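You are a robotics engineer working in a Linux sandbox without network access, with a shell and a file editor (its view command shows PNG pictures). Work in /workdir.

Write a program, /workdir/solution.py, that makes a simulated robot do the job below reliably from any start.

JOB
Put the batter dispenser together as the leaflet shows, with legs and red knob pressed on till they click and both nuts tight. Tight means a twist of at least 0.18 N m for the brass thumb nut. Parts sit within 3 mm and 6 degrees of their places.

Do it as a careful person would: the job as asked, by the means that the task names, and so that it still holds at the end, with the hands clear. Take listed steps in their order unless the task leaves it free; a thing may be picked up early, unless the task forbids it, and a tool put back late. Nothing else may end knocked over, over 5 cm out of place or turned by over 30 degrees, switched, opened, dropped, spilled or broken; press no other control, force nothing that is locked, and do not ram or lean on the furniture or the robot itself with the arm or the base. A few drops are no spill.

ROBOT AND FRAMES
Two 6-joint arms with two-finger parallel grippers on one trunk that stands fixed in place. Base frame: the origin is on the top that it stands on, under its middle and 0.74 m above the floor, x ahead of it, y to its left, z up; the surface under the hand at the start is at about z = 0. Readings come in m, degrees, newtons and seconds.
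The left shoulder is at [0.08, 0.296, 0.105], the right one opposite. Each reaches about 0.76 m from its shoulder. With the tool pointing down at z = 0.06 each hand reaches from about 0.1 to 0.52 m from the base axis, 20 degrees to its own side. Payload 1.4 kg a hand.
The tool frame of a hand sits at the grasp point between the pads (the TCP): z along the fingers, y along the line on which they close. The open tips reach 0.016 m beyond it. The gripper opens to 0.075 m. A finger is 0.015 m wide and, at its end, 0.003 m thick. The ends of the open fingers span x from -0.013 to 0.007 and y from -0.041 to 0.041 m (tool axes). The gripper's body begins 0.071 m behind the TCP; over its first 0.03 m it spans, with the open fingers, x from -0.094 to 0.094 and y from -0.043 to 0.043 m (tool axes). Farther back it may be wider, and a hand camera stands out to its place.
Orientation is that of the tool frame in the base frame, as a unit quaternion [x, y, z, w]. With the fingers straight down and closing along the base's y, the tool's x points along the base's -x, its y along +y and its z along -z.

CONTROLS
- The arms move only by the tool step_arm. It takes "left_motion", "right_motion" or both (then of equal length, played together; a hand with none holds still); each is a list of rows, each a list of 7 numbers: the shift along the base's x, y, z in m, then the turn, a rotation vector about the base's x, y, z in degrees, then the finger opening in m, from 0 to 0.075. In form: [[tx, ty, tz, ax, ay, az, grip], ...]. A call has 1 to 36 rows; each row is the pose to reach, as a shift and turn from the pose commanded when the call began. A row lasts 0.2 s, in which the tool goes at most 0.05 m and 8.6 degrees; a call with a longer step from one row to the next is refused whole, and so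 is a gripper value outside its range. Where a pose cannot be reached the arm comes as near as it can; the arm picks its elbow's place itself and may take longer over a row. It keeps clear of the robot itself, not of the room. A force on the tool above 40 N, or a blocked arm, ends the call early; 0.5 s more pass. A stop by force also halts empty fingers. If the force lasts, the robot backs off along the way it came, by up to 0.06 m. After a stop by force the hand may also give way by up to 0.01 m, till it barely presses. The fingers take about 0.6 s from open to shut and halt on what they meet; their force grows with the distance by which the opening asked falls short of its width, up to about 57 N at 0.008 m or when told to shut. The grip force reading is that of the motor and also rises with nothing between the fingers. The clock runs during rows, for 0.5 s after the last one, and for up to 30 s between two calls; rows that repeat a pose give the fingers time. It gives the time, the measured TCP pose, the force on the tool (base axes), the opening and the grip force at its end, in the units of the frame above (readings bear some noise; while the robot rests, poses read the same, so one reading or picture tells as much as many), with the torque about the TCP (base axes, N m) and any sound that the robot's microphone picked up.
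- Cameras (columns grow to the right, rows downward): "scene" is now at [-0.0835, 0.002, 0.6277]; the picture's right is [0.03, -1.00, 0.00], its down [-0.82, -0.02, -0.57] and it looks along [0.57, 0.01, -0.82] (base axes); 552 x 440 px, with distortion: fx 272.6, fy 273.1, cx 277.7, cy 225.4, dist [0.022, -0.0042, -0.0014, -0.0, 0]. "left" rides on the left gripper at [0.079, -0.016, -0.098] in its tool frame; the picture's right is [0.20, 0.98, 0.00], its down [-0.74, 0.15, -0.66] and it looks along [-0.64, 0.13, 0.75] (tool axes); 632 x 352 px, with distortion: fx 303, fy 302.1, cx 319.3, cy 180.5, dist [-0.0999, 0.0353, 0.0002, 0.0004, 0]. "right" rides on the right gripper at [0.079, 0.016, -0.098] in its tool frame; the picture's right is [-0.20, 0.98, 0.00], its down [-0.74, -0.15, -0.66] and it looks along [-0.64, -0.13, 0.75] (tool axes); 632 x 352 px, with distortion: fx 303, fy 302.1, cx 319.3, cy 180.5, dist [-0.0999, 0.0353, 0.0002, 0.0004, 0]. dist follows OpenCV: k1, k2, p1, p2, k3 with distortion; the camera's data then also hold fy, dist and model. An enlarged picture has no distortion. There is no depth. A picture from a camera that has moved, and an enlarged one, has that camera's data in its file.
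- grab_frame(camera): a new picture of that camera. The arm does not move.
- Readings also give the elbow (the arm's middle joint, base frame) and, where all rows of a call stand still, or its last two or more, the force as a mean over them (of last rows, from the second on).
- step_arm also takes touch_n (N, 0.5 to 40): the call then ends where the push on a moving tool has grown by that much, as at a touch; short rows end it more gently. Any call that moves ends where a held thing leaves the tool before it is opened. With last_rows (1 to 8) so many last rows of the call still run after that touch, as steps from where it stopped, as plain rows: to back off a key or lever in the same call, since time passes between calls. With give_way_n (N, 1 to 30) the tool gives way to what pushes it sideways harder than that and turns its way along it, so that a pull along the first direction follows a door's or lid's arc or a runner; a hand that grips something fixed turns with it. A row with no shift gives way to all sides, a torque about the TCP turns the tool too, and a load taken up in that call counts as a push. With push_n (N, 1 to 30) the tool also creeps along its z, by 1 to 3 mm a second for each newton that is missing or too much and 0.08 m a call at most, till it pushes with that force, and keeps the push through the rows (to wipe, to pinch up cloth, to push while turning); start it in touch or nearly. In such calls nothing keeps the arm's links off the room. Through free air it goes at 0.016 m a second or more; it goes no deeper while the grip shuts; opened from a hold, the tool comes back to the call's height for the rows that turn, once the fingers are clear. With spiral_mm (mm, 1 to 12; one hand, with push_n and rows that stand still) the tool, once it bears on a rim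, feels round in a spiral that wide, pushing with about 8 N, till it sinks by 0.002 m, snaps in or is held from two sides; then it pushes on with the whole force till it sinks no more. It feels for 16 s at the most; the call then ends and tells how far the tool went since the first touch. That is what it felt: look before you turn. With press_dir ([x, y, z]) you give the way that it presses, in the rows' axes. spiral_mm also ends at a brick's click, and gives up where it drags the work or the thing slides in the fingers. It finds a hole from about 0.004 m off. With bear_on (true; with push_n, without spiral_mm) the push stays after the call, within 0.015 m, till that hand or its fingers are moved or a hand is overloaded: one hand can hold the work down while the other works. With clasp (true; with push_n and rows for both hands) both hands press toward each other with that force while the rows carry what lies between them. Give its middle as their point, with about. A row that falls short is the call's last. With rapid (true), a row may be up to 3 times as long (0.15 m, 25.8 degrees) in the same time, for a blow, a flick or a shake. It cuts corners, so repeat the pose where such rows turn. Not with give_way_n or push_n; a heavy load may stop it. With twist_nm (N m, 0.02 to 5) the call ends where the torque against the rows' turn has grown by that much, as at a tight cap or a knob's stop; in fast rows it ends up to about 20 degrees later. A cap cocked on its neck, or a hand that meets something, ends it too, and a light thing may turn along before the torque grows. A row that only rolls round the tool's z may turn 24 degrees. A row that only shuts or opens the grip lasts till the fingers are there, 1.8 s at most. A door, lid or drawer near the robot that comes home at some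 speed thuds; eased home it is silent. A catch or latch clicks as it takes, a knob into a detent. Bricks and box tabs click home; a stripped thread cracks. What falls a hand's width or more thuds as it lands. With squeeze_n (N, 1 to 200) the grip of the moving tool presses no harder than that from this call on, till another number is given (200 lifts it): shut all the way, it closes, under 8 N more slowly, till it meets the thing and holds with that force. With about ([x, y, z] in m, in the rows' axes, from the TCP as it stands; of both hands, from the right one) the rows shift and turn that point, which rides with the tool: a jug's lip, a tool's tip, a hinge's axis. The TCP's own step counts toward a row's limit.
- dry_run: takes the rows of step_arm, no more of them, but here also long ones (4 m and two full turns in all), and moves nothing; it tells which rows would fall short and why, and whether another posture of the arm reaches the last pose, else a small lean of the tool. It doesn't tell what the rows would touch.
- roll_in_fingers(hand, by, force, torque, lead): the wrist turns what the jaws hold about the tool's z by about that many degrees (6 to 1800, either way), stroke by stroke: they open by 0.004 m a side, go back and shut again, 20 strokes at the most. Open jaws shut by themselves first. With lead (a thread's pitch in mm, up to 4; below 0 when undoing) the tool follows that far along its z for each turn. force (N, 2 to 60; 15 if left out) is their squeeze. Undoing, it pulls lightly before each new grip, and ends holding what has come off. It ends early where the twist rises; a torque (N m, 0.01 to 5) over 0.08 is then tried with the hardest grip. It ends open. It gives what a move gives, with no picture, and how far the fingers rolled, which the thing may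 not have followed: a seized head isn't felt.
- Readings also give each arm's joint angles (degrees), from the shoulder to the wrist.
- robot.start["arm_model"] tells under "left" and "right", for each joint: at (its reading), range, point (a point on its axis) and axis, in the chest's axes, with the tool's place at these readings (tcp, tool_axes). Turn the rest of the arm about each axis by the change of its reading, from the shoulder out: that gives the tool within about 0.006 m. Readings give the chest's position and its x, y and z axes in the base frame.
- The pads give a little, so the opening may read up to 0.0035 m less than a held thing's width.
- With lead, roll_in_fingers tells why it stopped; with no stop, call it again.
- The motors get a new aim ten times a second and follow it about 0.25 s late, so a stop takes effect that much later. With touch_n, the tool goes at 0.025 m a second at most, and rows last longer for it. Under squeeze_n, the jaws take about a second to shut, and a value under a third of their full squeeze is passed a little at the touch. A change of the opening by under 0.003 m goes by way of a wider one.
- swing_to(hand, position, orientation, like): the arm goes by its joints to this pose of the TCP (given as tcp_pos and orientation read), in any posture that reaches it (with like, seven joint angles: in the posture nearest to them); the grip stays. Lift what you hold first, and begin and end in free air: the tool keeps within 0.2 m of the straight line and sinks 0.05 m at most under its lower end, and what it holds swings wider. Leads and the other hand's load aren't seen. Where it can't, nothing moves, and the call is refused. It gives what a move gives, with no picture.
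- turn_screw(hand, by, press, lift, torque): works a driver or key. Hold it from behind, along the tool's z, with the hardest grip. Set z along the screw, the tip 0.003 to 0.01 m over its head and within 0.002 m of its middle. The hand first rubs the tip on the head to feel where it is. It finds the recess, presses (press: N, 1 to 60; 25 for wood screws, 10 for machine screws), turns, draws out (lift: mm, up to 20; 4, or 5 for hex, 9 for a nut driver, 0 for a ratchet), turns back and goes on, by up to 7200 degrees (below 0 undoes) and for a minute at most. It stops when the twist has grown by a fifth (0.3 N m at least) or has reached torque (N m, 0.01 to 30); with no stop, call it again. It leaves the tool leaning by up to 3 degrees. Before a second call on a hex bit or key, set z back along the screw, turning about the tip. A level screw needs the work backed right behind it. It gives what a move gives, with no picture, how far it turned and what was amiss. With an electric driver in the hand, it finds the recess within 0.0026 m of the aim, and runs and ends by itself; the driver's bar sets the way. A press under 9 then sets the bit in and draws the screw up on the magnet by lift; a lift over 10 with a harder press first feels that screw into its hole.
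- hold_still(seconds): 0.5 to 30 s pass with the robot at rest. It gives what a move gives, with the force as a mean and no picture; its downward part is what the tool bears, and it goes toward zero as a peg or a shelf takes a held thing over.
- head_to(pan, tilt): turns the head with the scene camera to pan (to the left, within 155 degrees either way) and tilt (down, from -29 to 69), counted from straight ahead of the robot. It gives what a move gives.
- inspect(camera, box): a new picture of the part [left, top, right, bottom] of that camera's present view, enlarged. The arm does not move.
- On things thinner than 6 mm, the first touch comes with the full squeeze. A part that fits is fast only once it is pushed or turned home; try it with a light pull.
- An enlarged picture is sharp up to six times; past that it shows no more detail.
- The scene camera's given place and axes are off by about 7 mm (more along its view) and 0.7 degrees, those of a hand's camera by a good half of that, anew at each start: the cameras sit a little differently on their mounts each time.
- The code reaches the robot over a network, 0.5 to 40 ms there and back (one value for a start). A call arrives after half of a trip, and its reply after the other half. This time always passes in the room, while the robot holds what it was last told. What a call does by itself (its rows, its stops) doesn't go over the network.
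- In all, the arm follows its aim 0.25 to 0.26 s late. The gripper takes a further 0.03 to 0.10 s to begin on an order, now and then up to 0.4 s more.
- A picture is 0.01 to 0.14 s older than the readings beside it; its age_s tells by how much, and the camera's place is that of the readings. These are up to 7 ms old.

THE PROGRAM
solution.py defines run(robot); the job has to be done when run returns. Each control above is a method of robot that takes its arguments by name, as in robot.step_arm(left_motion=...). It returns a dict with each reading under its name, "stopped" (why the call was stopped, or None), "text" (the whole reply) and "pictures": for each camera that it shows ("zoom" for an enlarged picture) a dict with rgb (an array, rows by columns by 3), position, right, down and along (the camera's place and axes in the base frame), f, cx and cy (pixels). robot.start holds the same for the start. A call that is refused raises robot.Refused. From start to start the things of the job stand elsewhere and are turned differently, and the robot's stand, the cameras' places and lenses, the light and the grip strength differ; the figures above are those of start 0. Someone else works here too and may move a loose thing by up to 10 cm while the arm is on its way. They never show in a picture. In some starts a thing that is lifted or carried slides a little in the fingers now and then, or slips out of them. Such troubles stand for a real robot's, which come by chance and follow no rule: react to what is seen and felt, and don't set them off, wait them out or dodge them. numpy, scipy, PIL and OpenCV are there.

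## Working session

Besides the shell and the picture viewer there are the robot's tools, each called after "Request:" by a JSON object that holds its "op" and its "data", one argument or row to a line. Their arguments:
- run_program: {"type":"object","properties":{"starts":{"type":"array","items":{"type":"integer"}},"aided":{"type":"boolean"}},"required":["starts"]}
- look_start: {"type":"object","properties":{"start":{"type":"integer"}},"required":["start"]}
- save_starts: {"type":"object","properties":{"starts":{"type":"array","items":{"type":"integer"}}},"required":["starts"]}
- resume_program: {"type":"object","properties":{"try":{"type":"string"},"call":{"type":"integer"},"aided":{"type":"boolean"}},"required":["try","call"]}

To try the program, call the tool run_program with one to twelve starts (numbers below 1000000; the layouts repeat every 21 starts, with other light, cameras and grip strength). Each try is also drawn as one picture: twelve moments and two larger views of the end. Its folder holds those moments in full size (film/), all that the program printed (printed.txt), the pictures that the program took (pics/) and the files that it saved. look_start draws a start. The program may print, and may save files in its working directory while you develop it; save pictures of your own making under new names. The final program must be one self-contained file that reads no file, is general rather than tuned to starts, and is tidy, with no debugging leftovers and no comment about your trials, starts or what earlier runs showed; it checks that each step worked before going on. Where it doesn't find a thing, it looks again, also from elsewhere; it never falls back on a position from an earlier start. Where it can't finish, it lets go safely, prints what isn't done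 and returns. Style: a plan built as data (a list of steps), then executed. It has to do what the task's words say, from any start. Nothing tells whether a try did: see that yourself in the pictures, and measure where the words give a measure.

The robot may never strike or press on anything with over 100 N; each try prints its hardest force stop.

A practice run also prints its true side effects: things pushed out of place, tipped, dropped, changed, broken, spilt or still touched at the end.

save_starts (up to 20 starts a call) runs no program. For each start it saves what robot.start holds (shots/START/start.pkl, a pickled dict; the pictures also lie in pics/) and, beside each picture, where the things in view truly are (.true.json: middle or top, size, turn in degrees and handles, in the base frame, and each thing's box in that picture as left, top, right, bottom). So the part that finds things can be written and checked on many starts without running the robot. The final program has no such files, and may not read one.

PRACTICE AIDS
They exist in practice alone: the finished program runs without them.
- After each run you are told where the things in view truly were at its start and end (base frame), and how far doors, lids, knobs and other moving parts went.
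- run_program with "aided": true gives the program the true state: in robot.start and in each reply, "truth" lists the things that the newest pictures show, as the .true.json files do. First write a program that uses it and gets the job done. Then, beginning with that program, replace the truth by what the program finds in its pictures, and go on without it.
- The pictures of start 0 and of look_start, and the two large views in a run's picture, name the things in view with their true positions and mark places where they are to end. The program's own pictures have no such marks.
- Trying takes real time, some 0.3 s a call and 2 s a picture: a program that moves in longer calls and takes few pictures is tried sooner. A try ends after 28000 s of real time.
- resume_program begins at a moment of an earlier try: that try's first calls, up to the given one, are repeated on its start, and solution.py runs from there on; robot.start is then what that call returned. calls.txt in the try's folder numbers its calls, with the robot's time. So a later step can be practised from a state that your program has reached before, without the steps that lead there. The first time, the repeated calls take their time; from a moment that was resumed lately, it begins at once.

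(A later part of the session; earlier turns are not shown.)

```bash
cd /workdir && cat src/10_geometry.py src/30_vision.py src/78_measure.py
```

```text
"""Puts the batter dispenser together as its leaflet shows.

Parts are found with the scene camera and measured by fitting the edges of their shapes to the
pictures. Each arm learns its own pose error from views of the dispenser's base. Every move is
checked against a model of the table, and every step is checked by sight before the next begins.
Lengths are in metres and angles in degrees; only the shapes are written in millimetres.
"""
import copy
from collections import Counter, namedtuple
from contextlib import contextmanager, suppress
from functools import lru_cache
from itertools import product

import cv2
import numpy as np
from scipy.linalg import block_diag
from scipy.sparse.csgraph import dijkstra
from scipy.spatial import ConvexHull
from scipy.spatial.transform import Rotation

MM = 1e-3
UP = np.array([0.0, 0.0, 1.0])
norm = np.linalg.norm


class Setback(Exception):
    """A step did not work out; it may be tried again."""


# ---------------------------------------------------------------- geometry

def rx(a):
    c, s = np.cos(np.radians(a)), np.sin(np.radians(a))
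    return np.array([[1, 0, 0], [0, c, -s], [0, s, c]])


def ry(a):
    c, s = np.cos(np.radians(a)), np.sin(np.radians(a))
    return np.array([[c, 0, s], [0, 1, 0], [-s, 0, c]])


def rz(a):
    c, s = np.cos(np.radians(a)), np.sin(np.radians(a))
    return np.array([[c, -s, 0], [s, c, 0], [0, 0, 1]])


def pose(p=(0, 0, 0), R=np.eye(3)):
    T = np.eye(4)
    T[:3, :3], T[:3, 3] = R, p
    return T


def inv(T):
    return pose(-T[:3, :3].T @ T[:3, 3], T[:3, :3].T)


def apply(T, points):
    return np.asarray(points) @ T[:3, :3].T + T[:3, 3]


def unit(v):
    v = np.asarray(v, float)
    return v / (norm(v, axis=-1, keepdims=True) + 1e-12)


def wrap(a):
    return (a + 180) % 360 - 180


def heading(v):
    return np.degrees(np.arctan2(v[1], v[0]))


def lean(T):
    return np.degrees(np.arccos(np.clip(T[2, 2], -1, 1)))


def raised(T, height):
    return pose(UP * height) @ T


def twist(x):
    """Pose from a shift and a rotation vector in radians."""
    return pose(x[:3], Rotation.from_rotvec(x[3:]).as_matrix())


def untwist(T):
    return np.r_[T[:3, 3], Rotation.from_matrix(T[:3, :3]).as_rotvec()]


def between(A, B):
    """Shift and turn, along the base's axes, that lead from pose A to pose B."""
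    turn = Rotation.from_matrix(B[:3, :3] @ A[:3, :3].T).as_rotvec(degrees=True)
    return np.r_[B[:3, 3] - A[:3, 3], turn]


def shifted(A, d):
    return pose(A[:3, 3] + d[:3], Rotation.from_rotvec(d[3:], degrees=True).as_matrix() @ A[:3, :3])


def line(A, B, step=0.02, turn=6.0):
    d = between(A, B)
    n = int(max(norm(d[:3]) / step, norm(d[3:]) / turn)) + 1
    return [shifted(A, d * k / n) for k in range(1, n + 1)]


def align(a, b):
    """Smallest rotation that takes direction a to direction b."""
    axis = np.cross(unit(a), unit(b))
    return Rotation.from_rotvec(unit(axis) * np.arctan2(norm(axis), unit(a) @ unit(b))).as_matrix()


def adjoint(T):
    """Carries a small twist from frame T into the frame that T is given in."""
    R = T[:3, :3]
    return np.block([[R, np.cross(T[:3, 3], R.T).T], [np.zeros((3, 3)), R]])


def doubt(mm, degrees, pivot=(0, 0, 0)):
    """Covariance of a pose that may be off by a shift and by a turn about a pivot."""
    A = adjoint(pose(pivot))
    return A @ np.diag(np.r_[np.ones(3) * mm * MM, np.radians(np.ones(3) * degrees)] ** 2) @ A.T


# ---------------------------------------------------------------- kinematics
# Joints: swivel, shoulder, elbow, wrist pitch, wrist yaw, roll; side is 1 for left, -1 for right.

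JOINT_LOW = np.array([-135, -70, 25, -88, -88, -118])
JOINT_HIGH = np.array([135, 110, 172, 88, 88, 118])
WRIST_TO_TCP = np.array([0.044, 0, 0.1663])


def shoulder(side):
    return np.array([0.06, 0.3 * side, 0.105])


def chain(side, q):
    """Frames of the upper arm, forearm, wrist and tool."""
    upper = pose(shoulder(side), rz(q[0])) @ pose([0.02, 0, 0], ry(q[1]))
    fore = upper @ pose([0, 0, 0.264], ry(q[2]))
    wrist = fore @ pose([-0.06, 0, 0.245], ry(q[3]))
    R = rx(q[4]) @ rz(q[5])
    return upper, fore, wrist, wrist @ pose(R @ WRIST_TO_TCP + [0, 0, 0.074], R)


def joints(side, T):
    """Joint angles for a tool pose; NaN where it is out of reach."""
    w = T[:3, 3] - T[:3, :3] @ WRIST_TO_TCP - shoulder(side)
    swivel = heading(w)
    M = rz(-swivel) @ T[:3, :3]
    pitch = np.arctan2(M[0, 2], M[2, 2]) % (2 * np.pi)
    r, z = np.hypot(w[0], w[1]) - 0.02 - 0.074 * np.sin(pitch), w[2] - 0.074 * np.cos(pitch)
    fore = np.hypot(0.06, 0.245)
    c = (r * r + z * z - 0.264 ** 2 - fore ** 2) / (2 * 0.264 * fore)
    if abs(c) > 1:
        return np.full(6, np.nan)
    bend = np.arccos(c)
    a = np.arctan2(r, z) - np.arctan2(fore * np.sin(bend), 0.264 + fore * c)
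    b = bend + np.arctan2(0.06, 0.245)
    rest = [a, b, pitch - a - b, -np.arcsin(np.clip(M[1, 2], -1, 1)), np.arctan2(M[1, 0], M[1, 1])]
    return np.r_[swivel, np.degrees(rest)]


def slack(q):
    """Degrees left to the nearest joint limit; a wrist near the swivel axis counts as one."""
    if np.isnan(q[0]):
        return -99.0
    a, b, c = np.radians(np.cumsum(q[1:4]))
    out = 0.02 + 0.264 * np.sin(a) + 0.245 * np.sin(b) - 0.06 * np.cos(b) + 0.074 * np.sin(c)
    return min((q - JOINT_LOW).min(), (JOINT_HIGH - q).min(), (out - 0.04) * 250)


def tool_pose(point, azimuth, tilt, pad=(0, 0, 0)):
    """Tool tilted from straight down toward an azimuth, jaws level, with its spot `pad` at `point`."""
    return pose(point, rz(azimuth) @ ry(180 - tilt)) @ pose(-np.asarray(pad, float))


# ---------------------------------------------------------------- fitting shapes to pictures

FAINT_EDGE = 0.012
Sight = namedtuple("Sight", "T score info")


def camera_pose(picture):
    u, _, vt = np.linalg.svd(np.array([picture["right"], picture["down"], picture["along"]]).T)
    return pose(picture["position"], u @ vt)


class View:
    """A picture without distortion, taken from camera pose T."""

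    def __init__(self, picture, T):
        self.rgb, self.T, self.f = picture["rgb"], T, picture["f"]
        self.centre = np.array([picture["cx"], picture["cy"]])
        self.size = np.array(self.rgb.shape[1::-1])
        light = np.log(cv2.GaussianBlur(self.rgb.astype(np.float32), (0, 0), 0.9) + 25)
        r, g, b = cv2.split(cv2.GaussianBlur(light, (0, 0), 0.8))
        planes = np.dstack([light @ np.float32([0.3, 0.5, 0.2]), 1.5 * (r - b), 1.5 * (r + b - 2 * g)])
        self.gx, self.gy = cv2.Sobel(planes, -1, 1, 0, scale=1 / 8), cv2.Sobel(planes, -1, 0, 1, scale=1 / 8)
        self.field = None

    def pixel(self, P):
        """Pixel of points given in the camera's frame."""
        return P[..., :2] / P[..., 2:] * self.f + self.centre

    def outline(self, solids, T, blockers=(), gap=5):
        """Edge points, in their own frame, that solids at pose T show in this view."""
        eye = apply(inv(T), self.T[:3, 3])
        step = max(gap * min(norm(eye - s.centre) for s in solids) / self.f, 0.4 * MM)
        e = joined([s.edges(eye, step) for s in solids if s.weight])
        P = apply(inv(self.T) @ T, e.point)
        uv = self.pixel(P)
        seen = (e.weight > 0) & (P[:, 2] > 0.02) & (uv > 3).all(1) & (uv < self.size - 4).all(1)
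        lifted = e.point + 0.2 * MM * e.outward
        for s in solids:
            seen[seen] = ~s.hides(lifted[seen], eye)
        lifted = apply(T, lifted)
        for s in blockers:
            seen[seen] = ~s.hides(lifted[seen], self.T[:3, 3])
        broadside = 2 * norm(np.cross(e.along, unit(e.point - eye)), axis=1)
        return Edges(*(a[seen] for a in e._replace(weight=e.weight * broadside.clip(0.05, 1))))

    def project(self, e, T):
        """Pixels of edge points, their outward normals, and how a twist of T moves them along those."""
        C = inv(self.T) @ T
        P = apply(C, e.point)
        uv = self.pixel(P)
        t = unit(self.pixel(apply(C, e.point + 1e-4 * e.along)) - uv)
        n = np.c_[t[:, 1], -t[:, 0]]
        n[((self.pixel(apply(C, e.point + 1e-4 * e.outward)) - uv) * n).sum(1) < 0] *= -1
        g = np.c_[n, -(n * P[:, :2]).sum(1) / P[:, 2]] * self.f / P[:, 2:] @ C[:3, :3]
        return uv, n, np.c_[g, np.cross(e.point, g)]

    def match(self, uv, n, dark, reach):
        """Offset along each normal to the likeliest edge, and how clear and sharp that edge is (0 to 1)."""
        k = np.arange(-reach - 3, reach + 3.01, 0.5)
        at = (uv[:, None] + k[:, None] * n[:, None]).astype(np.float32)
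        gx, gy = (cv2.remap(g, at[..., 0], at[..., 1], cv2.INTER_LINEAR) for g in (self.gx, self.gy))
        across, along = gx * n[:, None, :1] + gy * n[:, None, 1:], gy * n[:, None, :1] - gx * n[:, None, 1:]
        a, b = (across ** 2).sum(2), (along ** 2).sum(2)
        clear = np.clip((a - 3 * b) / (a + b + FAINT_EDGE ** 2), 0, 1)
        clear[dark[:, None] * across[..., 0] < 0] *= 0.1
        m = np.sqrt(a)
        beside = np.minimum(np.roll(m, 5, 1), np.roll(m, -5, 1))
        clear *= np.clip(1.8 * (1 - beside / (m + 1e-9)), 0, 1)
        peak = (m >= np.roll(m, 1, 1)) & (m > np.roll(m, -1, 1)) & (abs(k) <= reach + 0.5)
        merit = peak * clear * m ** 0.35 * np.exp(-0.5 * (k / reach) ** 2)
        i, j = np.arange(len(uv)), merit.argmax(1)
        left, middle, right = m[i, j - 1], m[i, j], m[i, j + 1]
        fine = np.clip(0.25 * (left - right) / (left - 2 * middle + right - 1e-9), -0.25, 0.25)
        return k[j] + fine, clear[i, j] * (merit.max(1) > 0)

    def slide(self, e, T, reach, count):
        """The best places for an outline that slides over the picture, as (merit, pose)."""
        if self.field is None:
            xx, yy, xy = (self.gx ** 2).sum(2), (self.gy ** 2).sum(2), (self.gx * self.gy).sum(2)
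            total = xx + yy + (1.5 * FAINT_EDGE) ** 2
            field = np.dstack([(xx - yy) / total, 2 * xy / total, self.gx[..., 0] / total ** 0.5,
                               self.gy[..., 0] / total ** 0.5])
            self.field = cv2.GaussianBlur(field, (0, 0), 1.5)[::2, ::2]
        uv, n, _ = self.project(e, T)
        c = apply(inv(self.T) @ T, e.point.mean(0))
        r = int(reach * self.f / c[2] / 2) + 1
        field = cv2.copyMakeBorder(self.field, r, r + 1, r, r + 1, cv2.BORDER_CONSTANT)
        wanted = np.c_[n[:, 0] ** 2 - n[:, 1] ** 2, 2 * n[:, 0] * n[:, 1], n * e.dark[:, None]]
        weight = e.weight / ((n @ n.T) ** 8 @ e.weight + 0.05 * e.weight.sum()) ** 0.7
        wanted *= (weight / (1 + 0.5 * e.dark) / weight.sum())[:, None]
        merit = np.zeros((2 * r + 1, 2 * r + 1), np.float32)
        for (u, v), w in zip(np.round(uv / 2).astype(int), wanted.astype(np.float32)):
            merit += field[v:v + 2 * r + 1, u:u + 2 * r + 1] @ w
        peaks = np.argwhere(merit >= cv2.dilate(merit, np.ones((7, 7), np.uint8)))
        for v, u in sorted(peaks, key=lambda p: -merit[p[0], p[1]])[:count]:
            to = c + np.array([u - r, v - r, 0]) * 2 * c[2] / self.f
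            yield merit[v, u], self.T @ pose(R=align(c, to)) @ inv(self.T) @ T

    def refine(self, solids, T, guess, cover, blockers=(), reaches=(6, 4, 3, 2, 2), gap=5):
        """Pulls the pose T onto the picture's edges, held by the prior (guess, cover).
        All edges may lie a little too far out or in; that bias is fitted along with the pose."""
        prior = np.linalg.inv(cover)
        for reach in reaches:
            e = self.outline(solids, T, blockers, gap)
            if len(e.point) < 12:
                return Sight(guess, 0.0, np.zeros((6, 6)))
            uv, n, J = self.project(e, T)
            d, clear = self.match(uv, n, e.dark, reach)
            slop = max(1.0, 0.2 * MM * self.f / norm(apply(T, e.point.mean(0)) - self.T[:3, 3]))
            left, off = d, untwist(inv(guess) @ T)
            for scale in (reach, reach / 2, reach / 4, reach / 4):
                w = clear * e.weight / (1 + (left / scale) ** 2) ** 2 / (4 * max(scale, 0.7) ** 2)
                share = w / (w.sum() + (0.4 * slop) ** -2)
                weighted = (J - share @ J) * w[:, None]
                info = weighted.T @ J
                x = np.linalg.solve(info + prior, weighted.T @ d - prior @ off)
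                left = d - J @ x - share @ (d - J @ x)
            T = T @ twist(x)
        return Sight(T, np.average(clear * np.exp(-0.5 * ((d - J @ x) / slop) ** 2), weights=e.weight), info)

    def shrunk(self, factor):
        rgb = cv2.resize(self.rgb, None, fx=1 / factor, fy=1 / factor, interpolation=cv2.INTER_AREA)
        cx, cy = (self.centre + 0.5) / factor - 0.5
        return View({"rgb": rgb, "f": self.f / factor, "cx": cx, "cy": cy}, self.T)

    def places(self, solids, guesses, reach, blockers, count):
        """The likeliest poses up to `reach` beside the guessed ones, each with its guess."""
        found = []
        for T in guesses:
            e = self.outline(solids, T, blockers, gap=3)
            if len(e.point) >= 12:
                found += [(merit, start, T) for merit, start in self.slide(e, T, reach, count)]
        return [place[1:] for place in sorted(found, key=lambda p: -p[0])[:count]]

    def locate(self, solids, guesses, cover, reach, blockers=(), tries=3):
        """Finds solids up to `reach` beside one of the guessed poses: first in a coarse picture,
        then in this one, where the best fit is shaken out of any false hold along its long edges."""
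        def best(view, starts, *settings):
            fits = [(view.refine(solids, T, guess, cover, blockers, *settings), guess) for T, guess in starts]
            return sorted(fits, key=lambda f: -merit_of(*f, cover))

        uv = self.project(self.outline(solids, guesses[0], blockers), guesses[0])[0]
        if len(uv) < 12:
            return Sight(guesses[0], 0.0, np.zeros((6, 6)))
        coarse = self.shrunk(np.clip(round(norm(uv - uv.mean(0), axis=1).max() / 70), 1, 3))
        rough = best(coarse, coarse.places(solids, guesses, reach, blockers, tries), (5, 3, 2), 3)
        sight, guess = best(self, [(s.T, T) for s, T in rough[:2]] + [(guesses[0], guesses[0])])[0]
        shaken = best(self, [(T, guess) for T, _ in self.places(solids, [sight.T], min(reach, 0.007), blockers, 3)])
        return max([sight] + [s for s, _ in shaken], key=lambda s: merit_of(s, guess, cover))

    def evidence(self, solids, T, blockers):
        """How much more of the solids' outline lies on edges than chance would have it."""
        e = self.outline(solids, T, blockers, gap=3)
        if len(e.point) < 12:
            return 0.0
        d, clear = self.match(*self.project(e, T)[:2], e.dark, 2)
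        return (clear * np.exp(-0.5 * (d / 1.5) ** 2) - 0.2) @ e.weight

    def best_turn(self, solids, sight, cover, blockers):
        """Tries a sight turned all round its axis, since what is nearly round fits fairly at any turn."""
        coarse, poses = self.shrunk(2), turned(sight.T, range(0, 360, 3))
        evidence = np.array([coarse.evidence(solids, T, blockers) for T in poses])
        peaks = np.flatnonzero((evidence >= np.roll(evidence, 1)) & (evidence >= np.roll(evidence, -1)))
        others = [self.refine(solids, poses[i], poses[i], cover, blockers)
                  for i in sorted(peaks, key=lambda i: -evidence[i])[:4]]
        return max([sight] + others, key=lambda s: self.evidence(solids, s.T, blockers) * (1.1 if s is sight else 1))

    def depths(self, T, step):
        """Pose T, and the same a step nearer to the camera and a step farther from it."""
        return [pose(k * step * unit(T[:3, 3] - self.T[:3, 3])) @ T for k in (0, -1, 1)]

    def floor(self, T, height=0.0):
        """Pose T stood upright and slid along the line of sight to the given height."""
        eye, ray = self.T[:3, 3], T[:3, 3] - self.T[:3, 3]
        return pose(eye + ray * (height - eye[2]) / ray[2], rz(heading(T[:3, 0])))


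def merit_of(sight, guess, cover):
    """A sight's score, less a share of its squared distance from the guess in standard deviations."""
    off = untwist(inv(guess) @ sight.T)
    return sight.score - 0.008 * off @ np.linalg.solve(cover, off)


def turned(T, angles):
    return [T @ pose(R=rz(a)) for a in angles]


def carried(cover, T):
    """A covariance given in frame T, as seen from the frame that T is given in."""
    return adjoint(T) @ cover @ adjoint(T).T


def blurred(info, cover):
    """Information that is left once noise of the given covariance is added."""
    return info @ np.linalg.inv(np.eye(6) + cover @ info)


def fuse(guess, cover, sights):
    """The pose that agrees best with a prior and with several sights."""
    terms = [Sight(guess, 1.0, np.linalg.inv(cover))] + list(sights)
    T = guess
    for _ in range(4):
        pull = sum(s.info @ untwist(inv(s.T) @ T) for s in terms)
        T = T @ twist(-np.linalg.solve(sum(s.info for s in terms), pull))
    return T


# ---------------------------------------------------------------- measuring at close range

FAINT = 0.3
Look = namedtuple("Look", "camera view blur")


def post_watcher(table, arm, point, poses):
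    """Sends the other arm to where its camera sees a point from the side while this one works there."""
    watcher, others = table.rig.other(arm), [arm.solve(T) for T in poses]
    across = np.cross(unit(point - arm.pose()[:3, 3]), UP)

    def worth(q):
        ray = point - (watcher.frames(q)[3] @ watcher.mount)[:3, 3]
        return abs(unit(ray) @ unit(across)) - norm(ray) - abs(unit(ray)[2] + 0.5)

    found = sorted(viewpoints(watcher, point, range(-90, 91, 15), (0, 35, -35, 70, -70)), key=worth, reverse=True)
    for q in found[:60]:
        if has_view(table, watcher, q, point, others):
            table.go(watcher, q)
            return [watcher]
    return []


def anchored(table, cameras, anchors, point, width):
    """Views whose poses are corrected by where they show the anchors, with the doubt left in each."""
    solids, looks = [s for t in anchors for s in t.solids()], []
    play = 0.7 if anchors[0].fitted else 10
    for camera in cameras:
        view, fixed = camera.look(point, width), camera is table.rig.head
        cover = doubt(2, 0.25, view.T[:3, 3]) if fixed else doubt(3, 0.7, view.T[:3, 3])
        cover = cover + doubt((play, play, 0.7), (0.3, 0.3, 1), anchors[0].T[:3, 3])
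        sight = view.locate(solids, [pose()], cover, 0.014 + 2 * play * MM, table.blockers(camera, anchors))
        if sight.score > SEEN:
            view.T = inv(sight.T) @ view.T
            if not fixed:
                camera.local = inv(sight.T) @ camera.local
            blur = np.linalg.inv(np.linalg.inv(cover) + sight.info) + doubt(0.4 if fixed else 0.25, 0.15, point)
            looks.append(Look(camera, view, blur))
    if not looks:
        raise table.miss(anchors[0])
    return looks


def triangulate(table, thing, looks, cover, holder=None):
    """Finds a thing in several views. The holder's own view tells how it sits in the fingers, the
    others also where the hand is. Returns both corrections, and the best score among the views."""
    T, x, best = thing.T, np.zeros(12), 0
    stray = next((look.blur for look in looks if look.camera is holder), doubt(3, 0.7, T[:3, 3]))
    cover = block_diag(carried(stray, inv(T)) * bool(holder), cover)
    for camera, view, blur in looks:
        H = np.c_[np.eye(6) * (camera is not holder), np.eye(6)]
        guess = T @ twist(H @ x)
        spread = H @ cover @ H.T + (doubt(0.25, 0.2) if camera is holder else carried(blur, inv(T)))
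        guesses = turned(guess, (0, -3, 3) if thing.kind in ("ring", "funnel") else (0,))
        sight = view.locate(SHAPES[thing.kind], guesses, 2 * spread + doubt(0.5, 0.3), 0.015,
                            table.blockers(camera, [thing]))
        if merit_of(sight, guess, 2 * spread + doubt(0.5, 0.3)) > FAINT:
            gain = cover @ H.T @ blurred(sight.info, spread)
            x, cover = x + gain @ untwist(inv(guess) @ sight.T), cover - gain @ H @ cover
            best = max(best, sight.score)
    return twist(x[:6]), twist(x[6:]), best


def measure(table, arm, looks):
    """Finds where the held part is against the anchors."""
    part = arm.held
    part.T = T = arm.tool() @ arm.grip
    play = carried(doubt((2.5, 0.8, 2.5), (0.7, 3.5, 0.7)), inv(arm.grip)) + doubt(0, (0, 0, 1.5))
    stray, slid, score = triangulate(table, part, looks, play, arm)
    arm.local, arm.grip = T @ stray @ inv(T) @ arm.local, arm.grip @ slid
    part.T = arm.tool() @ arm.grip
    return score > 0


def find_standing(table, thing, looks):
    """Where a thing that stands free is against the anchors, or None if it is not seen."""
    _, off, score = triangulate(table, thing, looks, doubt(1.5, 1.5))
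    return thing.T @ off if score else None
```

```bash
cd /workdir && cat src/70_survey.py src/50_table.py src/60_grasps.py
```

```text
# ---------------------------------------------------------------- finding things

# Colours as bounds on brightness, red over green and green over blue (logarithms, less the table's).
COLOURS = {
    "red": ((-9, 0.4, -9), (9, 9, 9)),
    "brass": ((-9, -0.05, 0.3), (9, 0.35, 9)),
    "teal": ((-9, -9, -9), (9, -0.4, 9)),
    "grey": ((-0.65, -0.3, -0.5), (9, -0.075, -0.1)),
    "dark": ((-9, -0.3, -9), (-0.6, 0.2, 0.25)),
}
# How a thing shows from above: a band of colour round a short line, at some height (millimetres).
Mark = namedtuple("Mark", "colour height line inner outer turns width")
MARKS = {
    "base": Mark("grey", 10, 0, 0, 85, ROUND, 250),
    "block": Mark("red", 27, 0, 0, 9, ROUND, 360),
    "rest": Mark("teal", 25, 0, 0, 40, (0,), 260),
    "ring": Mark("dark", 8, 0, 52, 63, ROUND, 200),
    "cup": Mark("grey", 20, 0, 0, 28, (0,), 100),
    "bar": Mark("dark", 7, 62, 0, 10, (-7, 0, 7), 190),
    "nut": Mark("brass", 9, 0, 0, 12, (0,), 70),
    "knob": Mark("red", 14, 0, 0, 14, (0,), 70),
}
CELL = 2.5 * MM
GRID = np.stack(np.meshgrid(np.arange(-0.04, 0.72, CELL), np.arange(-0.8, 0.8, CELL), indexing="ij"), axis=2)
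LEGS_IN_BLOCK = [pose([x * MM, 0, 10 * MM]) for x in BLOCK_HOLES[:3]]
PLUNGER_IN_BLOCK = pose([BLOCK_HOLES[3] * MM, 0, 4 * MM])
COUNT = {"leg": 3, "nut": 2}
ON_TABLE = doubt((15, 15, 5), (0.5, 0.5, 8))
SEARCH_POINTS = [(0.15, 0.55), (0.35, 0.6), (0.55, 0.35), (0.3, 0.3), (0.55, 0.08), (0.3, 0.05), (0.15, 0.12)]
SEEN, FOUND = 0.36, 0.42


def from_above(view, height):
    """The view's colours on the level grid at a height; NaN where the view doesn't reach."""
    c = apply(inv(view.T), np.dstack([GRID, np.full(GRID.shape[:2], height)]))
    uv = np.where(c[..., 2:] > 0.02, view.pixel(c), -9).astype(np.float32)
    r, g, b = cv2.split(np.log(view.rgb.astype(np.float32) + 8))
    return cv2.remap(np.dstack([(r + g + b) / 3, r - g, g - b]), uv[..., 0], uv[..., 1], cv2.INTER_LINEAR,
                     borderValue=(np.nan,) * 3)


def bare_table(view, blockers):
    """The table's colour, from the free spots nearest to its middle; None if the view shows too few."""
    points = np.pad(GRID[::8, ::8].reshape(-1, 2), ((0, 0), (0, 1)), constant_values=MM)
    colours, away = from_above(view, 0)[::8, ::8].reshape(-1, 3), points - [0.32, 0, 0]
    free = ~np.isnan(colours[:, 0]) & (abs(away) < [0.3, 0.65, 1]).all(1)
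    for s in blockers:
        free[free] = ~s.hides(points[free], view.T[:3, 3])
    nearest = np.argsort(norm(away[free], axis=1))[:free.sum() // 2]
    return np.median(colours[free][nearest], axis=0) if len(nearest) > 15 else None


def likeness(view, mark, bare):
    """How much each cell of the grid looks like the middle of a mark, and at which turn."""
    colours = from_above(view, mark.height * MM) - bare
    low, high = COLOURS[mark.colour]
    mask = ((colours > low) & (colours < high)).all(2).astype(np.float32)
    ticks = np.arange(-50, 51) * CELL / MM
    turns, maps = range(0, 180, 10) if mark.line else (0,), []
    for turn in turns:
        x, y = np.moveaxis(np.stack(np.meshgrid(ticks, ticks, indexing="ij"), axis=2) @ rz(turn)[:2, :2], 2, 0)
        d = np.hypot((abs(x) - mark.line).clip(0), y)
        out = np.maximum(d - mark.outer, mark.inner - d)
        band, flank = out <= 0, (out > 5 + mark.outer / 6) & (out < 18 + mark.outer / 6)
        maps.append(cv2.filter2D(mask, -1, band / band.sum() - flank / flank.sum()))
    return np.max(maps, axis=0), np.array(turns)[np.argmax(maps, axis=0)]


def surroundings(view, bare):
    """How much of what lies round each cell of the grid is bare table."""
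    return cv2.blur((abs(from_above(view, 0) - bare) < (0.45, 0.12, 0.15)).all(2).astype(np.float32), (81, 81))


def hidden(point, eye, blockers):
    return any(s.hides(np.array([point]), eye)[0] for s in blockers)


def find_turned(view, solids, guesses, cover, reach, blockers):
    """Finds something that may be turned any way: first its place, then, from there, its turn again.
    Returns None if it is not there, or too much of it is hidden to tell."""
    sight = view.locate(solids, guesses, cover, reach, blockers, tries=5)
    if len(guesses) == len(ROUND) and sight.score > 0.25:
        sight = view.best_turn(solids, sight, cover, blockers)
    shown, whole = (len(view.outline(solids, sight.T, b).point) for b in (blockers, ()))
    return sight if sight.score > FOUND and shown > 0.45 * whole else None


class Survey:
    """Keeps the table's list of things up to date."""

    def __init__(self, table):
        self.table, self.head = table, table.rig.head

    def missing(self, kinds):
        return [kind for kind in kinds if sum(t.sure for t in self.table.all(kind)) < COUNT.get(kind, 1)]

    def glance(self):
        self.sweep(self.head, self.head.turn(0))

    def update(self, wanted):
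        """Looks over the table, and with the hands' cameras too while some of the wanted things are missing."""
        table = self.table
        ready = [arm for arm in table.rig.arms if arm.records]
        for arm in ready:
            if self.missing(wanted):
                self.sweep(arm, arm.whole())
        if ready and not self.missing(wanted):
            return
        for arm in table.rig.arms:
            table.park(arm)
        for pan in (0, 35, -35):
            self.sweep(self.head, self.head.turn(pan))
            if not self.missing([*MARKS, *wanted]):
                return
        for arm in ready:
            for x, y in SEARCH_POINTS:
                point = np.array([x, y * arm.side, 0.02])
                found = (q for q in viewpoints(arm, point, (0, 30, -30, 60, -60), (0, 35, -35), (0.45, 0.36, 0.28))
                         if has_view(table, arm, q, point))
                q = next(found, None) if self.missing(wanted) else None
                if q is not None:
                    table.go(arm, q)
                    self.sweep(arm, arm.whole())
            table.park(arm)

    def sweep(self, camera, view):
        """Notes which things have left their places in this view, and looks for those that are missing."""
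        table = self.table
        bare = bare_table(view, table.blockers(camera))
        for kind, mark in MARKS.items():
            standing = [t for t in table.all(kind, False) if t.sure and all(t is not a.held for a in table.rig.arms)]
            if bare is None or not (standing and camera is self.head or self.missing([kind])):
                continue
            like, turns = likeness(view, mark, bare)
            for thing in standing if camera is self.head else ():
                self.confirm(view, thing, like)
            blockers = table.blockers(camera)
            likely = (like > 0.22) & (surroundings(view, bare) > 0.15)
            peaks = np.argwhere(likely & (like >= cv2.dilate(like, np.ones((13, 13), np.uint8))))
            spots = [(np.r_[GRID[i, j], mark.height * MM], turns[i, j])
                     for i, j in sorted(peaks, key=lambda p: -like[p[0], p[1]])[:40]]
            for point, turn in [s for s in spots if not hidden(s[0], view.T[:3, 3], blockers)][:6]:
                if self.missing([kind]) and all(norm(t.T[:2, 3] - point[:2]) > 0.02 for t in table.all(kind) if t.sure):
                    self.examine(camera, kind, point, turn)

    def confirm(self, view, thing, like):
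        """Notes that a loose thing has gone if its mark is plainly missing from its place."""
        table = self.table
        group = table.group(thing)
        if thing.T[2, 3] > 0.005 or thing.kind == "block" and not any(t.kind == "plunger" for t in group):
            return
        point = (thing.T @ PLUNGER_IN_BLOCK if thing.kind == "block" else thing.T)[:3, 3] + 0.02 * UP
        uv = view.pixel(apply(inv(view.T), point))
        blockers = table.blockers(self.head, group)
        sides = [point + MARKS[thing.kind].outer * MM * rz(a)[0] for a in (0, 90, 180, 270)]
        if (uv < 10).any() or (uv > view.size - 10).any() or any(hidden(p, view.T[:3, 3], blockers) for p in sides):
            return
        near = norm(GRID - point[:2], axis=2) < (0.06 if thing.kind == "rest" else 0.012)
        if near.any() and like[near].max() < 0.2:
            table.miss(thing)

    def examine(self, camera, kind, point, turn):
        """Takes a close look at a spot and lists the thing if it is there."""
        table, mark = self.table, MARKS[kind]
        view = camera.look(point, mark.width * MM)
        gone = sorted((t for t in table.all(kind) if not t.sure), key=lambda t: norm(t.T[:3, 3] - point))
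        group = table.group(gone[0]) if gone else [Thing(kind, pose(), kind == "base")]
        thing, origin = group[0], pose([-BLOCK_HOLES[3] * MM * (kind == "block"), 0, 0])
        solids = [s.moved(inv(thing.T)) for t in group if t.kind != "funnel" or t.fitted for s in t.solids()]
        laden = kind == "rest" and (len(group) > 1 or not table.all("funnel"))
        if kind == "block" and not gone:
            solids += moved(SHAPES["plunger"], PLUNGER_IN_BLOCK)
        elif laden:
            solids += SHAPES["funnel"][:1]
        guesses = turned(pose(point * [1, 1, 0], rz(turn)), mark.turns)
        reach = 0.012 + mark.outer * MM * (1 if kind == "rest" else 0.15)
        sight = find_turned(view, moved(solids, origin), guesses, ON_TABLE, reach, table.blockers(camera))
        if not sight:
            return
        move = view.floor(sight.T) @ origin @ inv(thing.T)
        for t in group:
            t.T, t.sure = move @ t.T, True
        if not gone:
            table.things.append(thing)
        if kind == "base" and not gone:
            self.level_head(view, sight, thing.T)
        elif kind == "block" and not gone:
            table.things += [Thing("plunger", thing.T @ PLUNGER_IN_BLOCK)]
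            table.things += [Thing("leg", thing.T @ T) for T in LEGS_IN_BLOCK]
            self.find_leaflet()
        elif laden:
            self.find_funnel(camera, thing)

    def level_head(self, view, sight, T):
        """Corrects the scene camera's pose so that the base stands level on the table."""
        cover = carried(doubt((5, 5, 7), 0.5), inv(sight.T) @ view.T)
        free = doubt((100, 100, 0.3), (0.05, 0.05, 10))
        gain = cover @ np.linalg.inv(cover + free + np.linalg.inv(sight.info) * 4)
        step = sight.T @ twist(gain @ untwist(inv(sight.T) @ T)) @ inv(sight.T)
        self.head.error = inv(self.head.given) @ step @ view.T
        self.table.all("base")[0].T = pose((step @ sight.T)[:3, 3] * [1, 1, 0], T[:3, :3])

    def find_funnel(self, camera, rest):
        """Finds which way the funnel is turned on its rest."""
        table = self.table
        view = camera.look(rest.T[:3, 3] + 0.09 * UP, 0.3)
        cover = doubt(5, (1, 1, 8))
        blockers = table.blockers(camera, table.all("funnel"))
        sight = find_turned(view, SHAPES["funnel"], turned(rest.T, ROUND), cover, 0.006, blockers)
        if sight:
            table.things = [t for t in table.things if t.kind != "funnel"]
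            table.things.append(Thing("funnel", pose(rest.T[:3, 3], rz(heading(sight.T[:3, 0])))))
        else:
            table.miss(rest)

    def find_leaflet(self):
        """The leaflet stands somewhere behind the block, facing the robot."""
        table = self.table
        behind = table.all("block")[0].T[:3, 3] + [0.18, 0.07, 0]
        view = self.head.look(behind + 0.1 * UP, 0.8)
        guesses = [pose(behind + [0, y, 0], rz(-90 + turn)) for y in (-0.1, 0, 0.1) for turn in (-5, 0, 5)]
        sight = view.locate(SHAPES["leaflet"], guesses, doubt((60, 60, 5), (0.5, 0.5, 5)), 0.07, tries=6)
        if sight.score > SEEN:
            table.things = [t for t in table.things if t.kind != "leaflet"] + [Thing("leaflet", view.floor(sight.T))]


# ---------------------------------------------------------------- the table and the ways over it

PARKED = np.array([15, -48, 108, 15, 0, 0])
# The robot keeps its hands well away from its own body: a gap to that counts as less room than it is.
SHYNESS = np.array([(-50, 5, 38, 52), (-50, 3, 15, 60)]) * MM
RIDES_ON = {"leg": "block", "plunger": "block", "funnel": "rest"}


class Thing:
    """Something at pose T; it is not `sure` while it has been missed there and not yet found again."""

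    def __init__(self, kind, T, fitted=False):
        self.kind, self.T, self.fitted, self.sure, self.tight = kind, T, fitted, True, False

    def solids(self):
        return moved(SHAPES[self.kind], self.T)


@lru_cache(None)
def skin(kind):
    """Points about a centimetre apart on the surface of a part."""
    points = np.vstack([s.edges(np.array([1, 0, 0.5]), 0.01)[0] for s in SHAPES[kind]])
    return points[np.unique(np.round(points / 0.01), axis=0, return_index=True)[1]]


def gaps(balls, solids, far=0.06):
    """Distance, up to `far`, from each ball to the nearest of the solids."""
    flat = balls.reshape(-1, 4)
    gap = np.full(len(flat), far)
    for s in solids:
        near = ((flat[:, :3] - s.centre) ** 2).sum(1) < (s.radius + flat[:, 3] + gap.clip(0)) ** 2
        if near.any():
            gap[near] = np.minimum(gap[near], s.distance(flat[near, :3]) - flat[near, 3])
    return gap.reshape(balls.shape[:-1])


def above_table(balls):
    return balls[..., 2] - balls[..., 3]


class Table:
    """What is known to be on the table, and moves that keep clear of it."""

    def __init__(self, rig):
        self.rig, self.things = rig, []
        self.random = np.random.default_rng(0)

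    def all(self, kind, fitted=None):
        return [t for t in self.things if t.kind == kind and fitted in (None, t.fitted)]

    def solids(self, without=()):
        for arm in self.rig.arms:
            if arm.held:
                arm.held.T = arm.tool() @ arm.grip
        return [s for t in self.things if t not in without for s in t.solids()]

    def blockers(self, camera, without=()):
        without = [*without, *(t for t in self.things if not t.sure)]
        return self.solids(without) + FEET + [s for arm in self.rig.arms for s in arm.blockers(camera)]

    def group(self, thing):
        """A thing that stands on the table, followed by those that it carries."""
        held = [arm.held for arm in self.rig.arms]

        def carrier(t):
            under = self.all("base" if t.fitted else RIDES_ON.get(t.kind))
            rides = under and t not in held and lean(t.T) < 20 \
                and (t.fitted or abs(apply(inv(under[0].T), t.T[:3, 3])[1]) < 0.01 and t.T[2, 3] < 0.02)
            return under[0] if rides else t

        foot = carrier(thing)
        return [foot] + [t for t in self.things if carrier(t) is foot and t is not foot]

    def miss(self, thing):
        for t in self.group(thing):
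            t.sure = False
        return Setback(f"the {thing.kind} is not where it was")

    def clearance(self, arm, qs, opening, without=(), close=(), other=None):
        """Room that an arm and its load have at each of the joint readings, and the room between
        its fingers and the table or the `close` solids, which they are meant to come near."""
        links, hand = map(np.array, zip(*(arm.balls(q, opening) for q in qs)))
        count, size = 2 * len(FINGER_BALLS) if close else 0, hand.shape[1]
        if arm.held and arm.held not in without:
            load = np.array([apply(arm.frames(q)[3] @ arm.grip, skin(arm.held.kind)) for q in qs])
            hand = np.concatenate([hand, np.dstack([load, np.full(load.shape[:2], 2 * MM)])], axis=1)
        partner = self.rig.other(arm)
        things = self.solids([*without, arm.held, partner.held if other is not None else None]) + [MAST, WALL]
        things += [Balls(b) for b in partner.balls(partner.q() if other is None else other, partner.opening)]
        upper = links[:, None, :len(LINK_BALLS[0])]
        own = norm(hand[:, :, None, :3] - upper[..., :3], axis=3) - hand[:, :, None, 3] - upper[..., 3]
        body = np.concatenate([links[:, 2:], hand[:, count:]], axis=1)
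        shy = np.interp(gaps(hand[:, :size], FEET + [MAST]).min(1), *SHYNESS)
        room = np.min([gaps(hand[:, :count + 1], things).min(1), gaps(body, things + list(close)).min(1),
                       above_table(body).min(1), 2 * gaps(hand, FEET).min(1), shy, 2 * own.min((1, 2))], axis=0)
        tips = hand[:, :count + 1]
        return room, np.minimum(gaps(tips, close), above_table(tips)).min(1)

    def escape(self, arm, q):
        """Joint readings along the best short way from q into the open, on which nothing comes closer."""
        T, shares = arm.frames(q)[3], np.linspace(0, 1, 17)
        ways = [[arm.solve(P @ pose(-0.16 * k * UP * back)) for k in shares for P in [raised(T, 0.16 * k * up)]]
                for up, back in ((1, 0), (0.7, 0.5), (0, 1))]
        ways += [q + np.outer(45 * shares, [0, *way, 0, 0]) for way in ((-1, 0, 0), (-1, 0.5, 0), (0, -1, 0))]
        best = (-1, [q])
        for qs in map(np.array, ways):
            qs = qs[np.minimum.accumulate([*map(slack, qs)]) >= min(3, slack(q) - 1)]
            room = self.clearance(arm, qs, arm.opening)[0]
            value = np.where(np.minimum.accumulate(room) > min(room[0] - 2 * MM, 0.02), room.clip(None, 0.052), -1)
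            value -= 0.0003 * np.arange(len(qs))
            if value.max() > best[0]:
                best = (value.max(), qs[:value.argmax() + 1])
        return best[1]

    def route(self, arm, goal):
        """Joint readings along a clear way to the goal, which keeps its distance between its ends."""
        first, last = self.escape(arm, arm.q()), self.escape(arm, goal)[::-1]
        ends = np.array([first[-1], last[0]])
        tips = np.array([chain(arm.side, q)[3][:3, 3] for q in ends])
        given = self.clearance(arm, ends, arm.opening)[0] - 3 * MM
        least = min(3, slack(ends[0]) - 1, slack(ends[1]) - 1)

        def free(qs, margin):
            away = norm(np.array([chain(arm.side, q)[3][:3, 3] for q in qs])[:, None] - tips, axis=2)
            need = np.minimum(margin, (given + 4 * margin * away).min(1))
            return (self.clearance(arm, qs, arm.opening)[0] >= need) & (np.array([*map(slack, qs)]) >= least)

        def leg(a, b):
            return np.linspace(a, b, int(norm((b - a) * JOINT_WEIGHT) / 2.5) + 3)[1:]

        lifts = [end + k * np.array([0, *way, 0, 0]) for end in ends for k in (10, 25)
                 for way in ((-1, 0, 0), (0, -1, 0), (-1, 0.5, 0), (-1, 1, -1))]
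        for margin, count in ((0.045, 20), (0.03, 40), (0.015, 60)):
            mix = self.random.uniform(-0.3, 1.3, (count, 1)).clip(0, 1)
            scatter = self.random.normal([0, -18, -5, -10, 0, 0], [12, 15, 15, 18, 15, 15], (count, 6))
            nodes = np.vstack([lifts, ends[0] + mix * (ends[1] - ends[0]) + scatter])
            nodes = np.vstack([ends, nodes[free(nodes, margin)]])
            cost, checked = norm((nodes[:, None] - nodes) * JOINT_WEIGHT, axis=2) + 5, set()
            for _ in range(4 * count):
                before, way = dijkstra(cost, indices=0, return_predecessors=True)[1], [1]
                while way[0] > 0:
                    way.insert(0, before[way[0]])
                if way[0] < 0:
                    break
                for i, j in zip(way, way[1:]):
                    if (i, j) not in checked and not free(leg(nodes[i], nodes[j]), margin).all():
                        cost[i, j] = cost[j, i] = np.inf
                        break
                    checked.add((i, j))
                else:
                    return np.vstack([first, *(leg(nodes[i], nodes[j]) for i, j in zip(way, way[1:])), last])
        raise Setback(f"no clear way for the {arm.name} arm")

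    def go(self, arm, goal):
        if slack(goal) < 0:
            raise Setback(f"out of the {arm.name} arm's reach")
        if abs(goal - arm.q()).max() > 2.5:
            arm.aim = arm.read
            arm.follow(self.route(arm, goal), 0.7 if arm.held else 1.0)
            arm.local, arm.aim = pose(), arm.read

    def reach(self, arm, T):
        """Takes the tool to a pose elsewhere, where the arm's present local correction doesn't apply."""
        self.go(arm, arm.solve(arm.local @ T))

    def park(self, arm):
        self.go(arm, parked(arm))


def parked(arm):
    return PARKED * [arm.side, 1, 1, 1, 1, 1.0]


# ---------------------------------------------------------------- choosing grasps

Handling = namedtuple("Handling", "grasps turns width opening lift")
Site = namedtuple("Site", "T lift")
Hold = namedtuple("Hold", "merit arm grasp turns")
ROUND = range(0, 360, 10)
TILTS = (-24, -12, 0, 12, 20, 28, 34, 40, 45, 49, 54, 60, 68)
BACK_OFF = pose([0, 0, -0.045])


def side_grasps(height, pad, offsets=(0,), tilts=TILTS):
    """Tool poses, in a part's frame, that take it from both sides."""
    return [tool_pose(np.array([x, 0, height]) * MM, 0, tilt, np.array(pad) * MM) for x in offsets for tilt in tilts]


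def wall_grasps(radius, height, pad, angles):
    """Tool poses that pinch a round wall."""
    return [tool_pose(rz(a) @ [radius * MM, 0, height * MM], a + way, tilt, np.array(pad) * MM)
            for a in angles for way in (90, -90) for tilt in TILTS]


HANDLING = {
    "cup": Handling(side_grasps(24, (0, 0, 6)), ROUND, 0.054, OPEN, 0.015),
    "leg": Handling(side_grasps(62, (-3, 0, 2)), ROUND, 0.012, 0.024, 0.03),
    "ring": Handling(wall_grasps(57.5, 9.3, (2, 0, 10.5), (28, 45, 62, 118, 133, 148, 163, 178, 232, 247, 262,
                                                          277, 292, 307)), (0,), 0.009, 0.026, 0.02),
    "funnel": Handling(wall_grasps(51.4, 108, (0, 0, 5), (20, 35, 50, 62, 118, 130, 145, 160, 180, 200, 215, 230,
                                                         242, 298, 310, 325, 340)), (0,), 0.002, 0.022, 0.09),
    "plunger": Handling(side_grasps(127, (-1, 0, 4)), ROUND, 0.010, 0.024, 0.035),
    "bar": Handling(side_grasps(9, (2, 0, 10.5), (-55, -25, 0, 25)), (0, 180), 0.020, 0.044, 0.015),
    "nut": Handling(side_grasps(10.3, (1.5, 0, 10)), ROUND, 0.026, 0.044, 0.015),
    "knob": Handling(side_grasps(13, (0, 0, 8)), ROUND, 0.030, 0.048, 0.015),
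}
# Grasps near the ends of the bar, for passing it from hand to hand.
GIVING = side_grasps(9, (2, 0, 10.5), (-55,), (20, 28, 34, 40, 45))
TAKING = side_grasps(6, (2, 0, 8), (-37, -25), (49, 54, 60, 68, 76))


def tilt_of(grasp):
    return np.degrees(np.arctan2(-grasp[2, 0], -grasp[2, 2]))


def rate(table, arm, thing, site, grasps, turns):
    """Merit of each grasp of a thing at a site, for each turn about its axis; below 0 it can't be done."""
    merit, cells, qs = np.full((len(grasps), len(turns)), -1.0), [], []
    for i, grasp in enumerate(grasps):
        for j, turn in enumerate(turns):
            at = site.T @ pose(R=rz(turn)) @ grasp
            if slack(arm.solve(at)) > 3:
                way = [arm.solve(P) for P in (at, at @ BACK_OFF, raised(at, site.lift))]
                if min(map(slack, way)) > 3:
                    cells.append((i, j))
                    qs += way
    if cells:
        close = [t for t in table.things if t is not thing and (t.fitted or t.kind in ("block", "rest"))]
        solids, handling = [s for t in close for s in t.solids()], HANDLING[thing.kind]
        room, fine = table.clearance(arm, qs, handling.opening, close + [thing],
                                     solids + moved(SHAPES[thing.kind], site.T), parked(table.rig.other(arm)))
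        room, fine, spare = (np.reshape(v, (-1, 3)).min(1) for v in (room, fine, [*map(slack, qs)]))
        shut = np.array([arm.balls(q, handling.width)[1][:2 * len(FINGER_BALLS)] for q in qs[::3]])
        fine = np.minimum(fine, gaps(shut, solids).min(1))
        worst = np.min([(room - 3 * MM) / (12 * MM), (fine - 0.3 * MM) / MM, (spare - 3) / 8], axis=0)
        tilt = np.array([tilt_of(grasps[i]) for i, _ in cells])
        bonus = spare.clip(0, 40) / 400 + 3 * room.clip(0, 0.04) + (70 - abs(tilt - 10)) / 200
        trust = np.reshape([*map(arm.trust, qs)], (-1, 3)).min(1)
        merit[tuple(np.transpose(cells))] = np.where(worst > 0, worst.clip(0, 1) * (0.7 + bonus) * trust, -1)
    return merit


def best_hold(table, thing, sites, arms, grasps=None):
    """The arm and grasp that serve best at all the sites, with the turn to take at each."""
    grasps, turns = grasps or HANDLING[thing.kind].grasps, HANDLING[thing.kind].turns
    best = Hold(0, None, None, None)
    for arm in arms:
        left, merits = np.arange(len(grasps)), []
        for site in sites:
            merits.append(np.full((len(grasps), len(turns)), -1.0))
            merits[-1][left] = rate(table, arm, thing, site, [grasps[i] for i in left], turns)
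            left = left[merits[-1][left].max(1) > 0]
        each = np.max(merits, axis=2)
        total = 0.8 * each.min(0) + 0.2 * each.mean(0)
        i = total.argmax()
        if each[:, i].min() > 0 and total[i] > best.merit:
            best = Hold(total[i], arm, grasps[i], [turns[m[i].argmax()] for m in merits])
    return best
```

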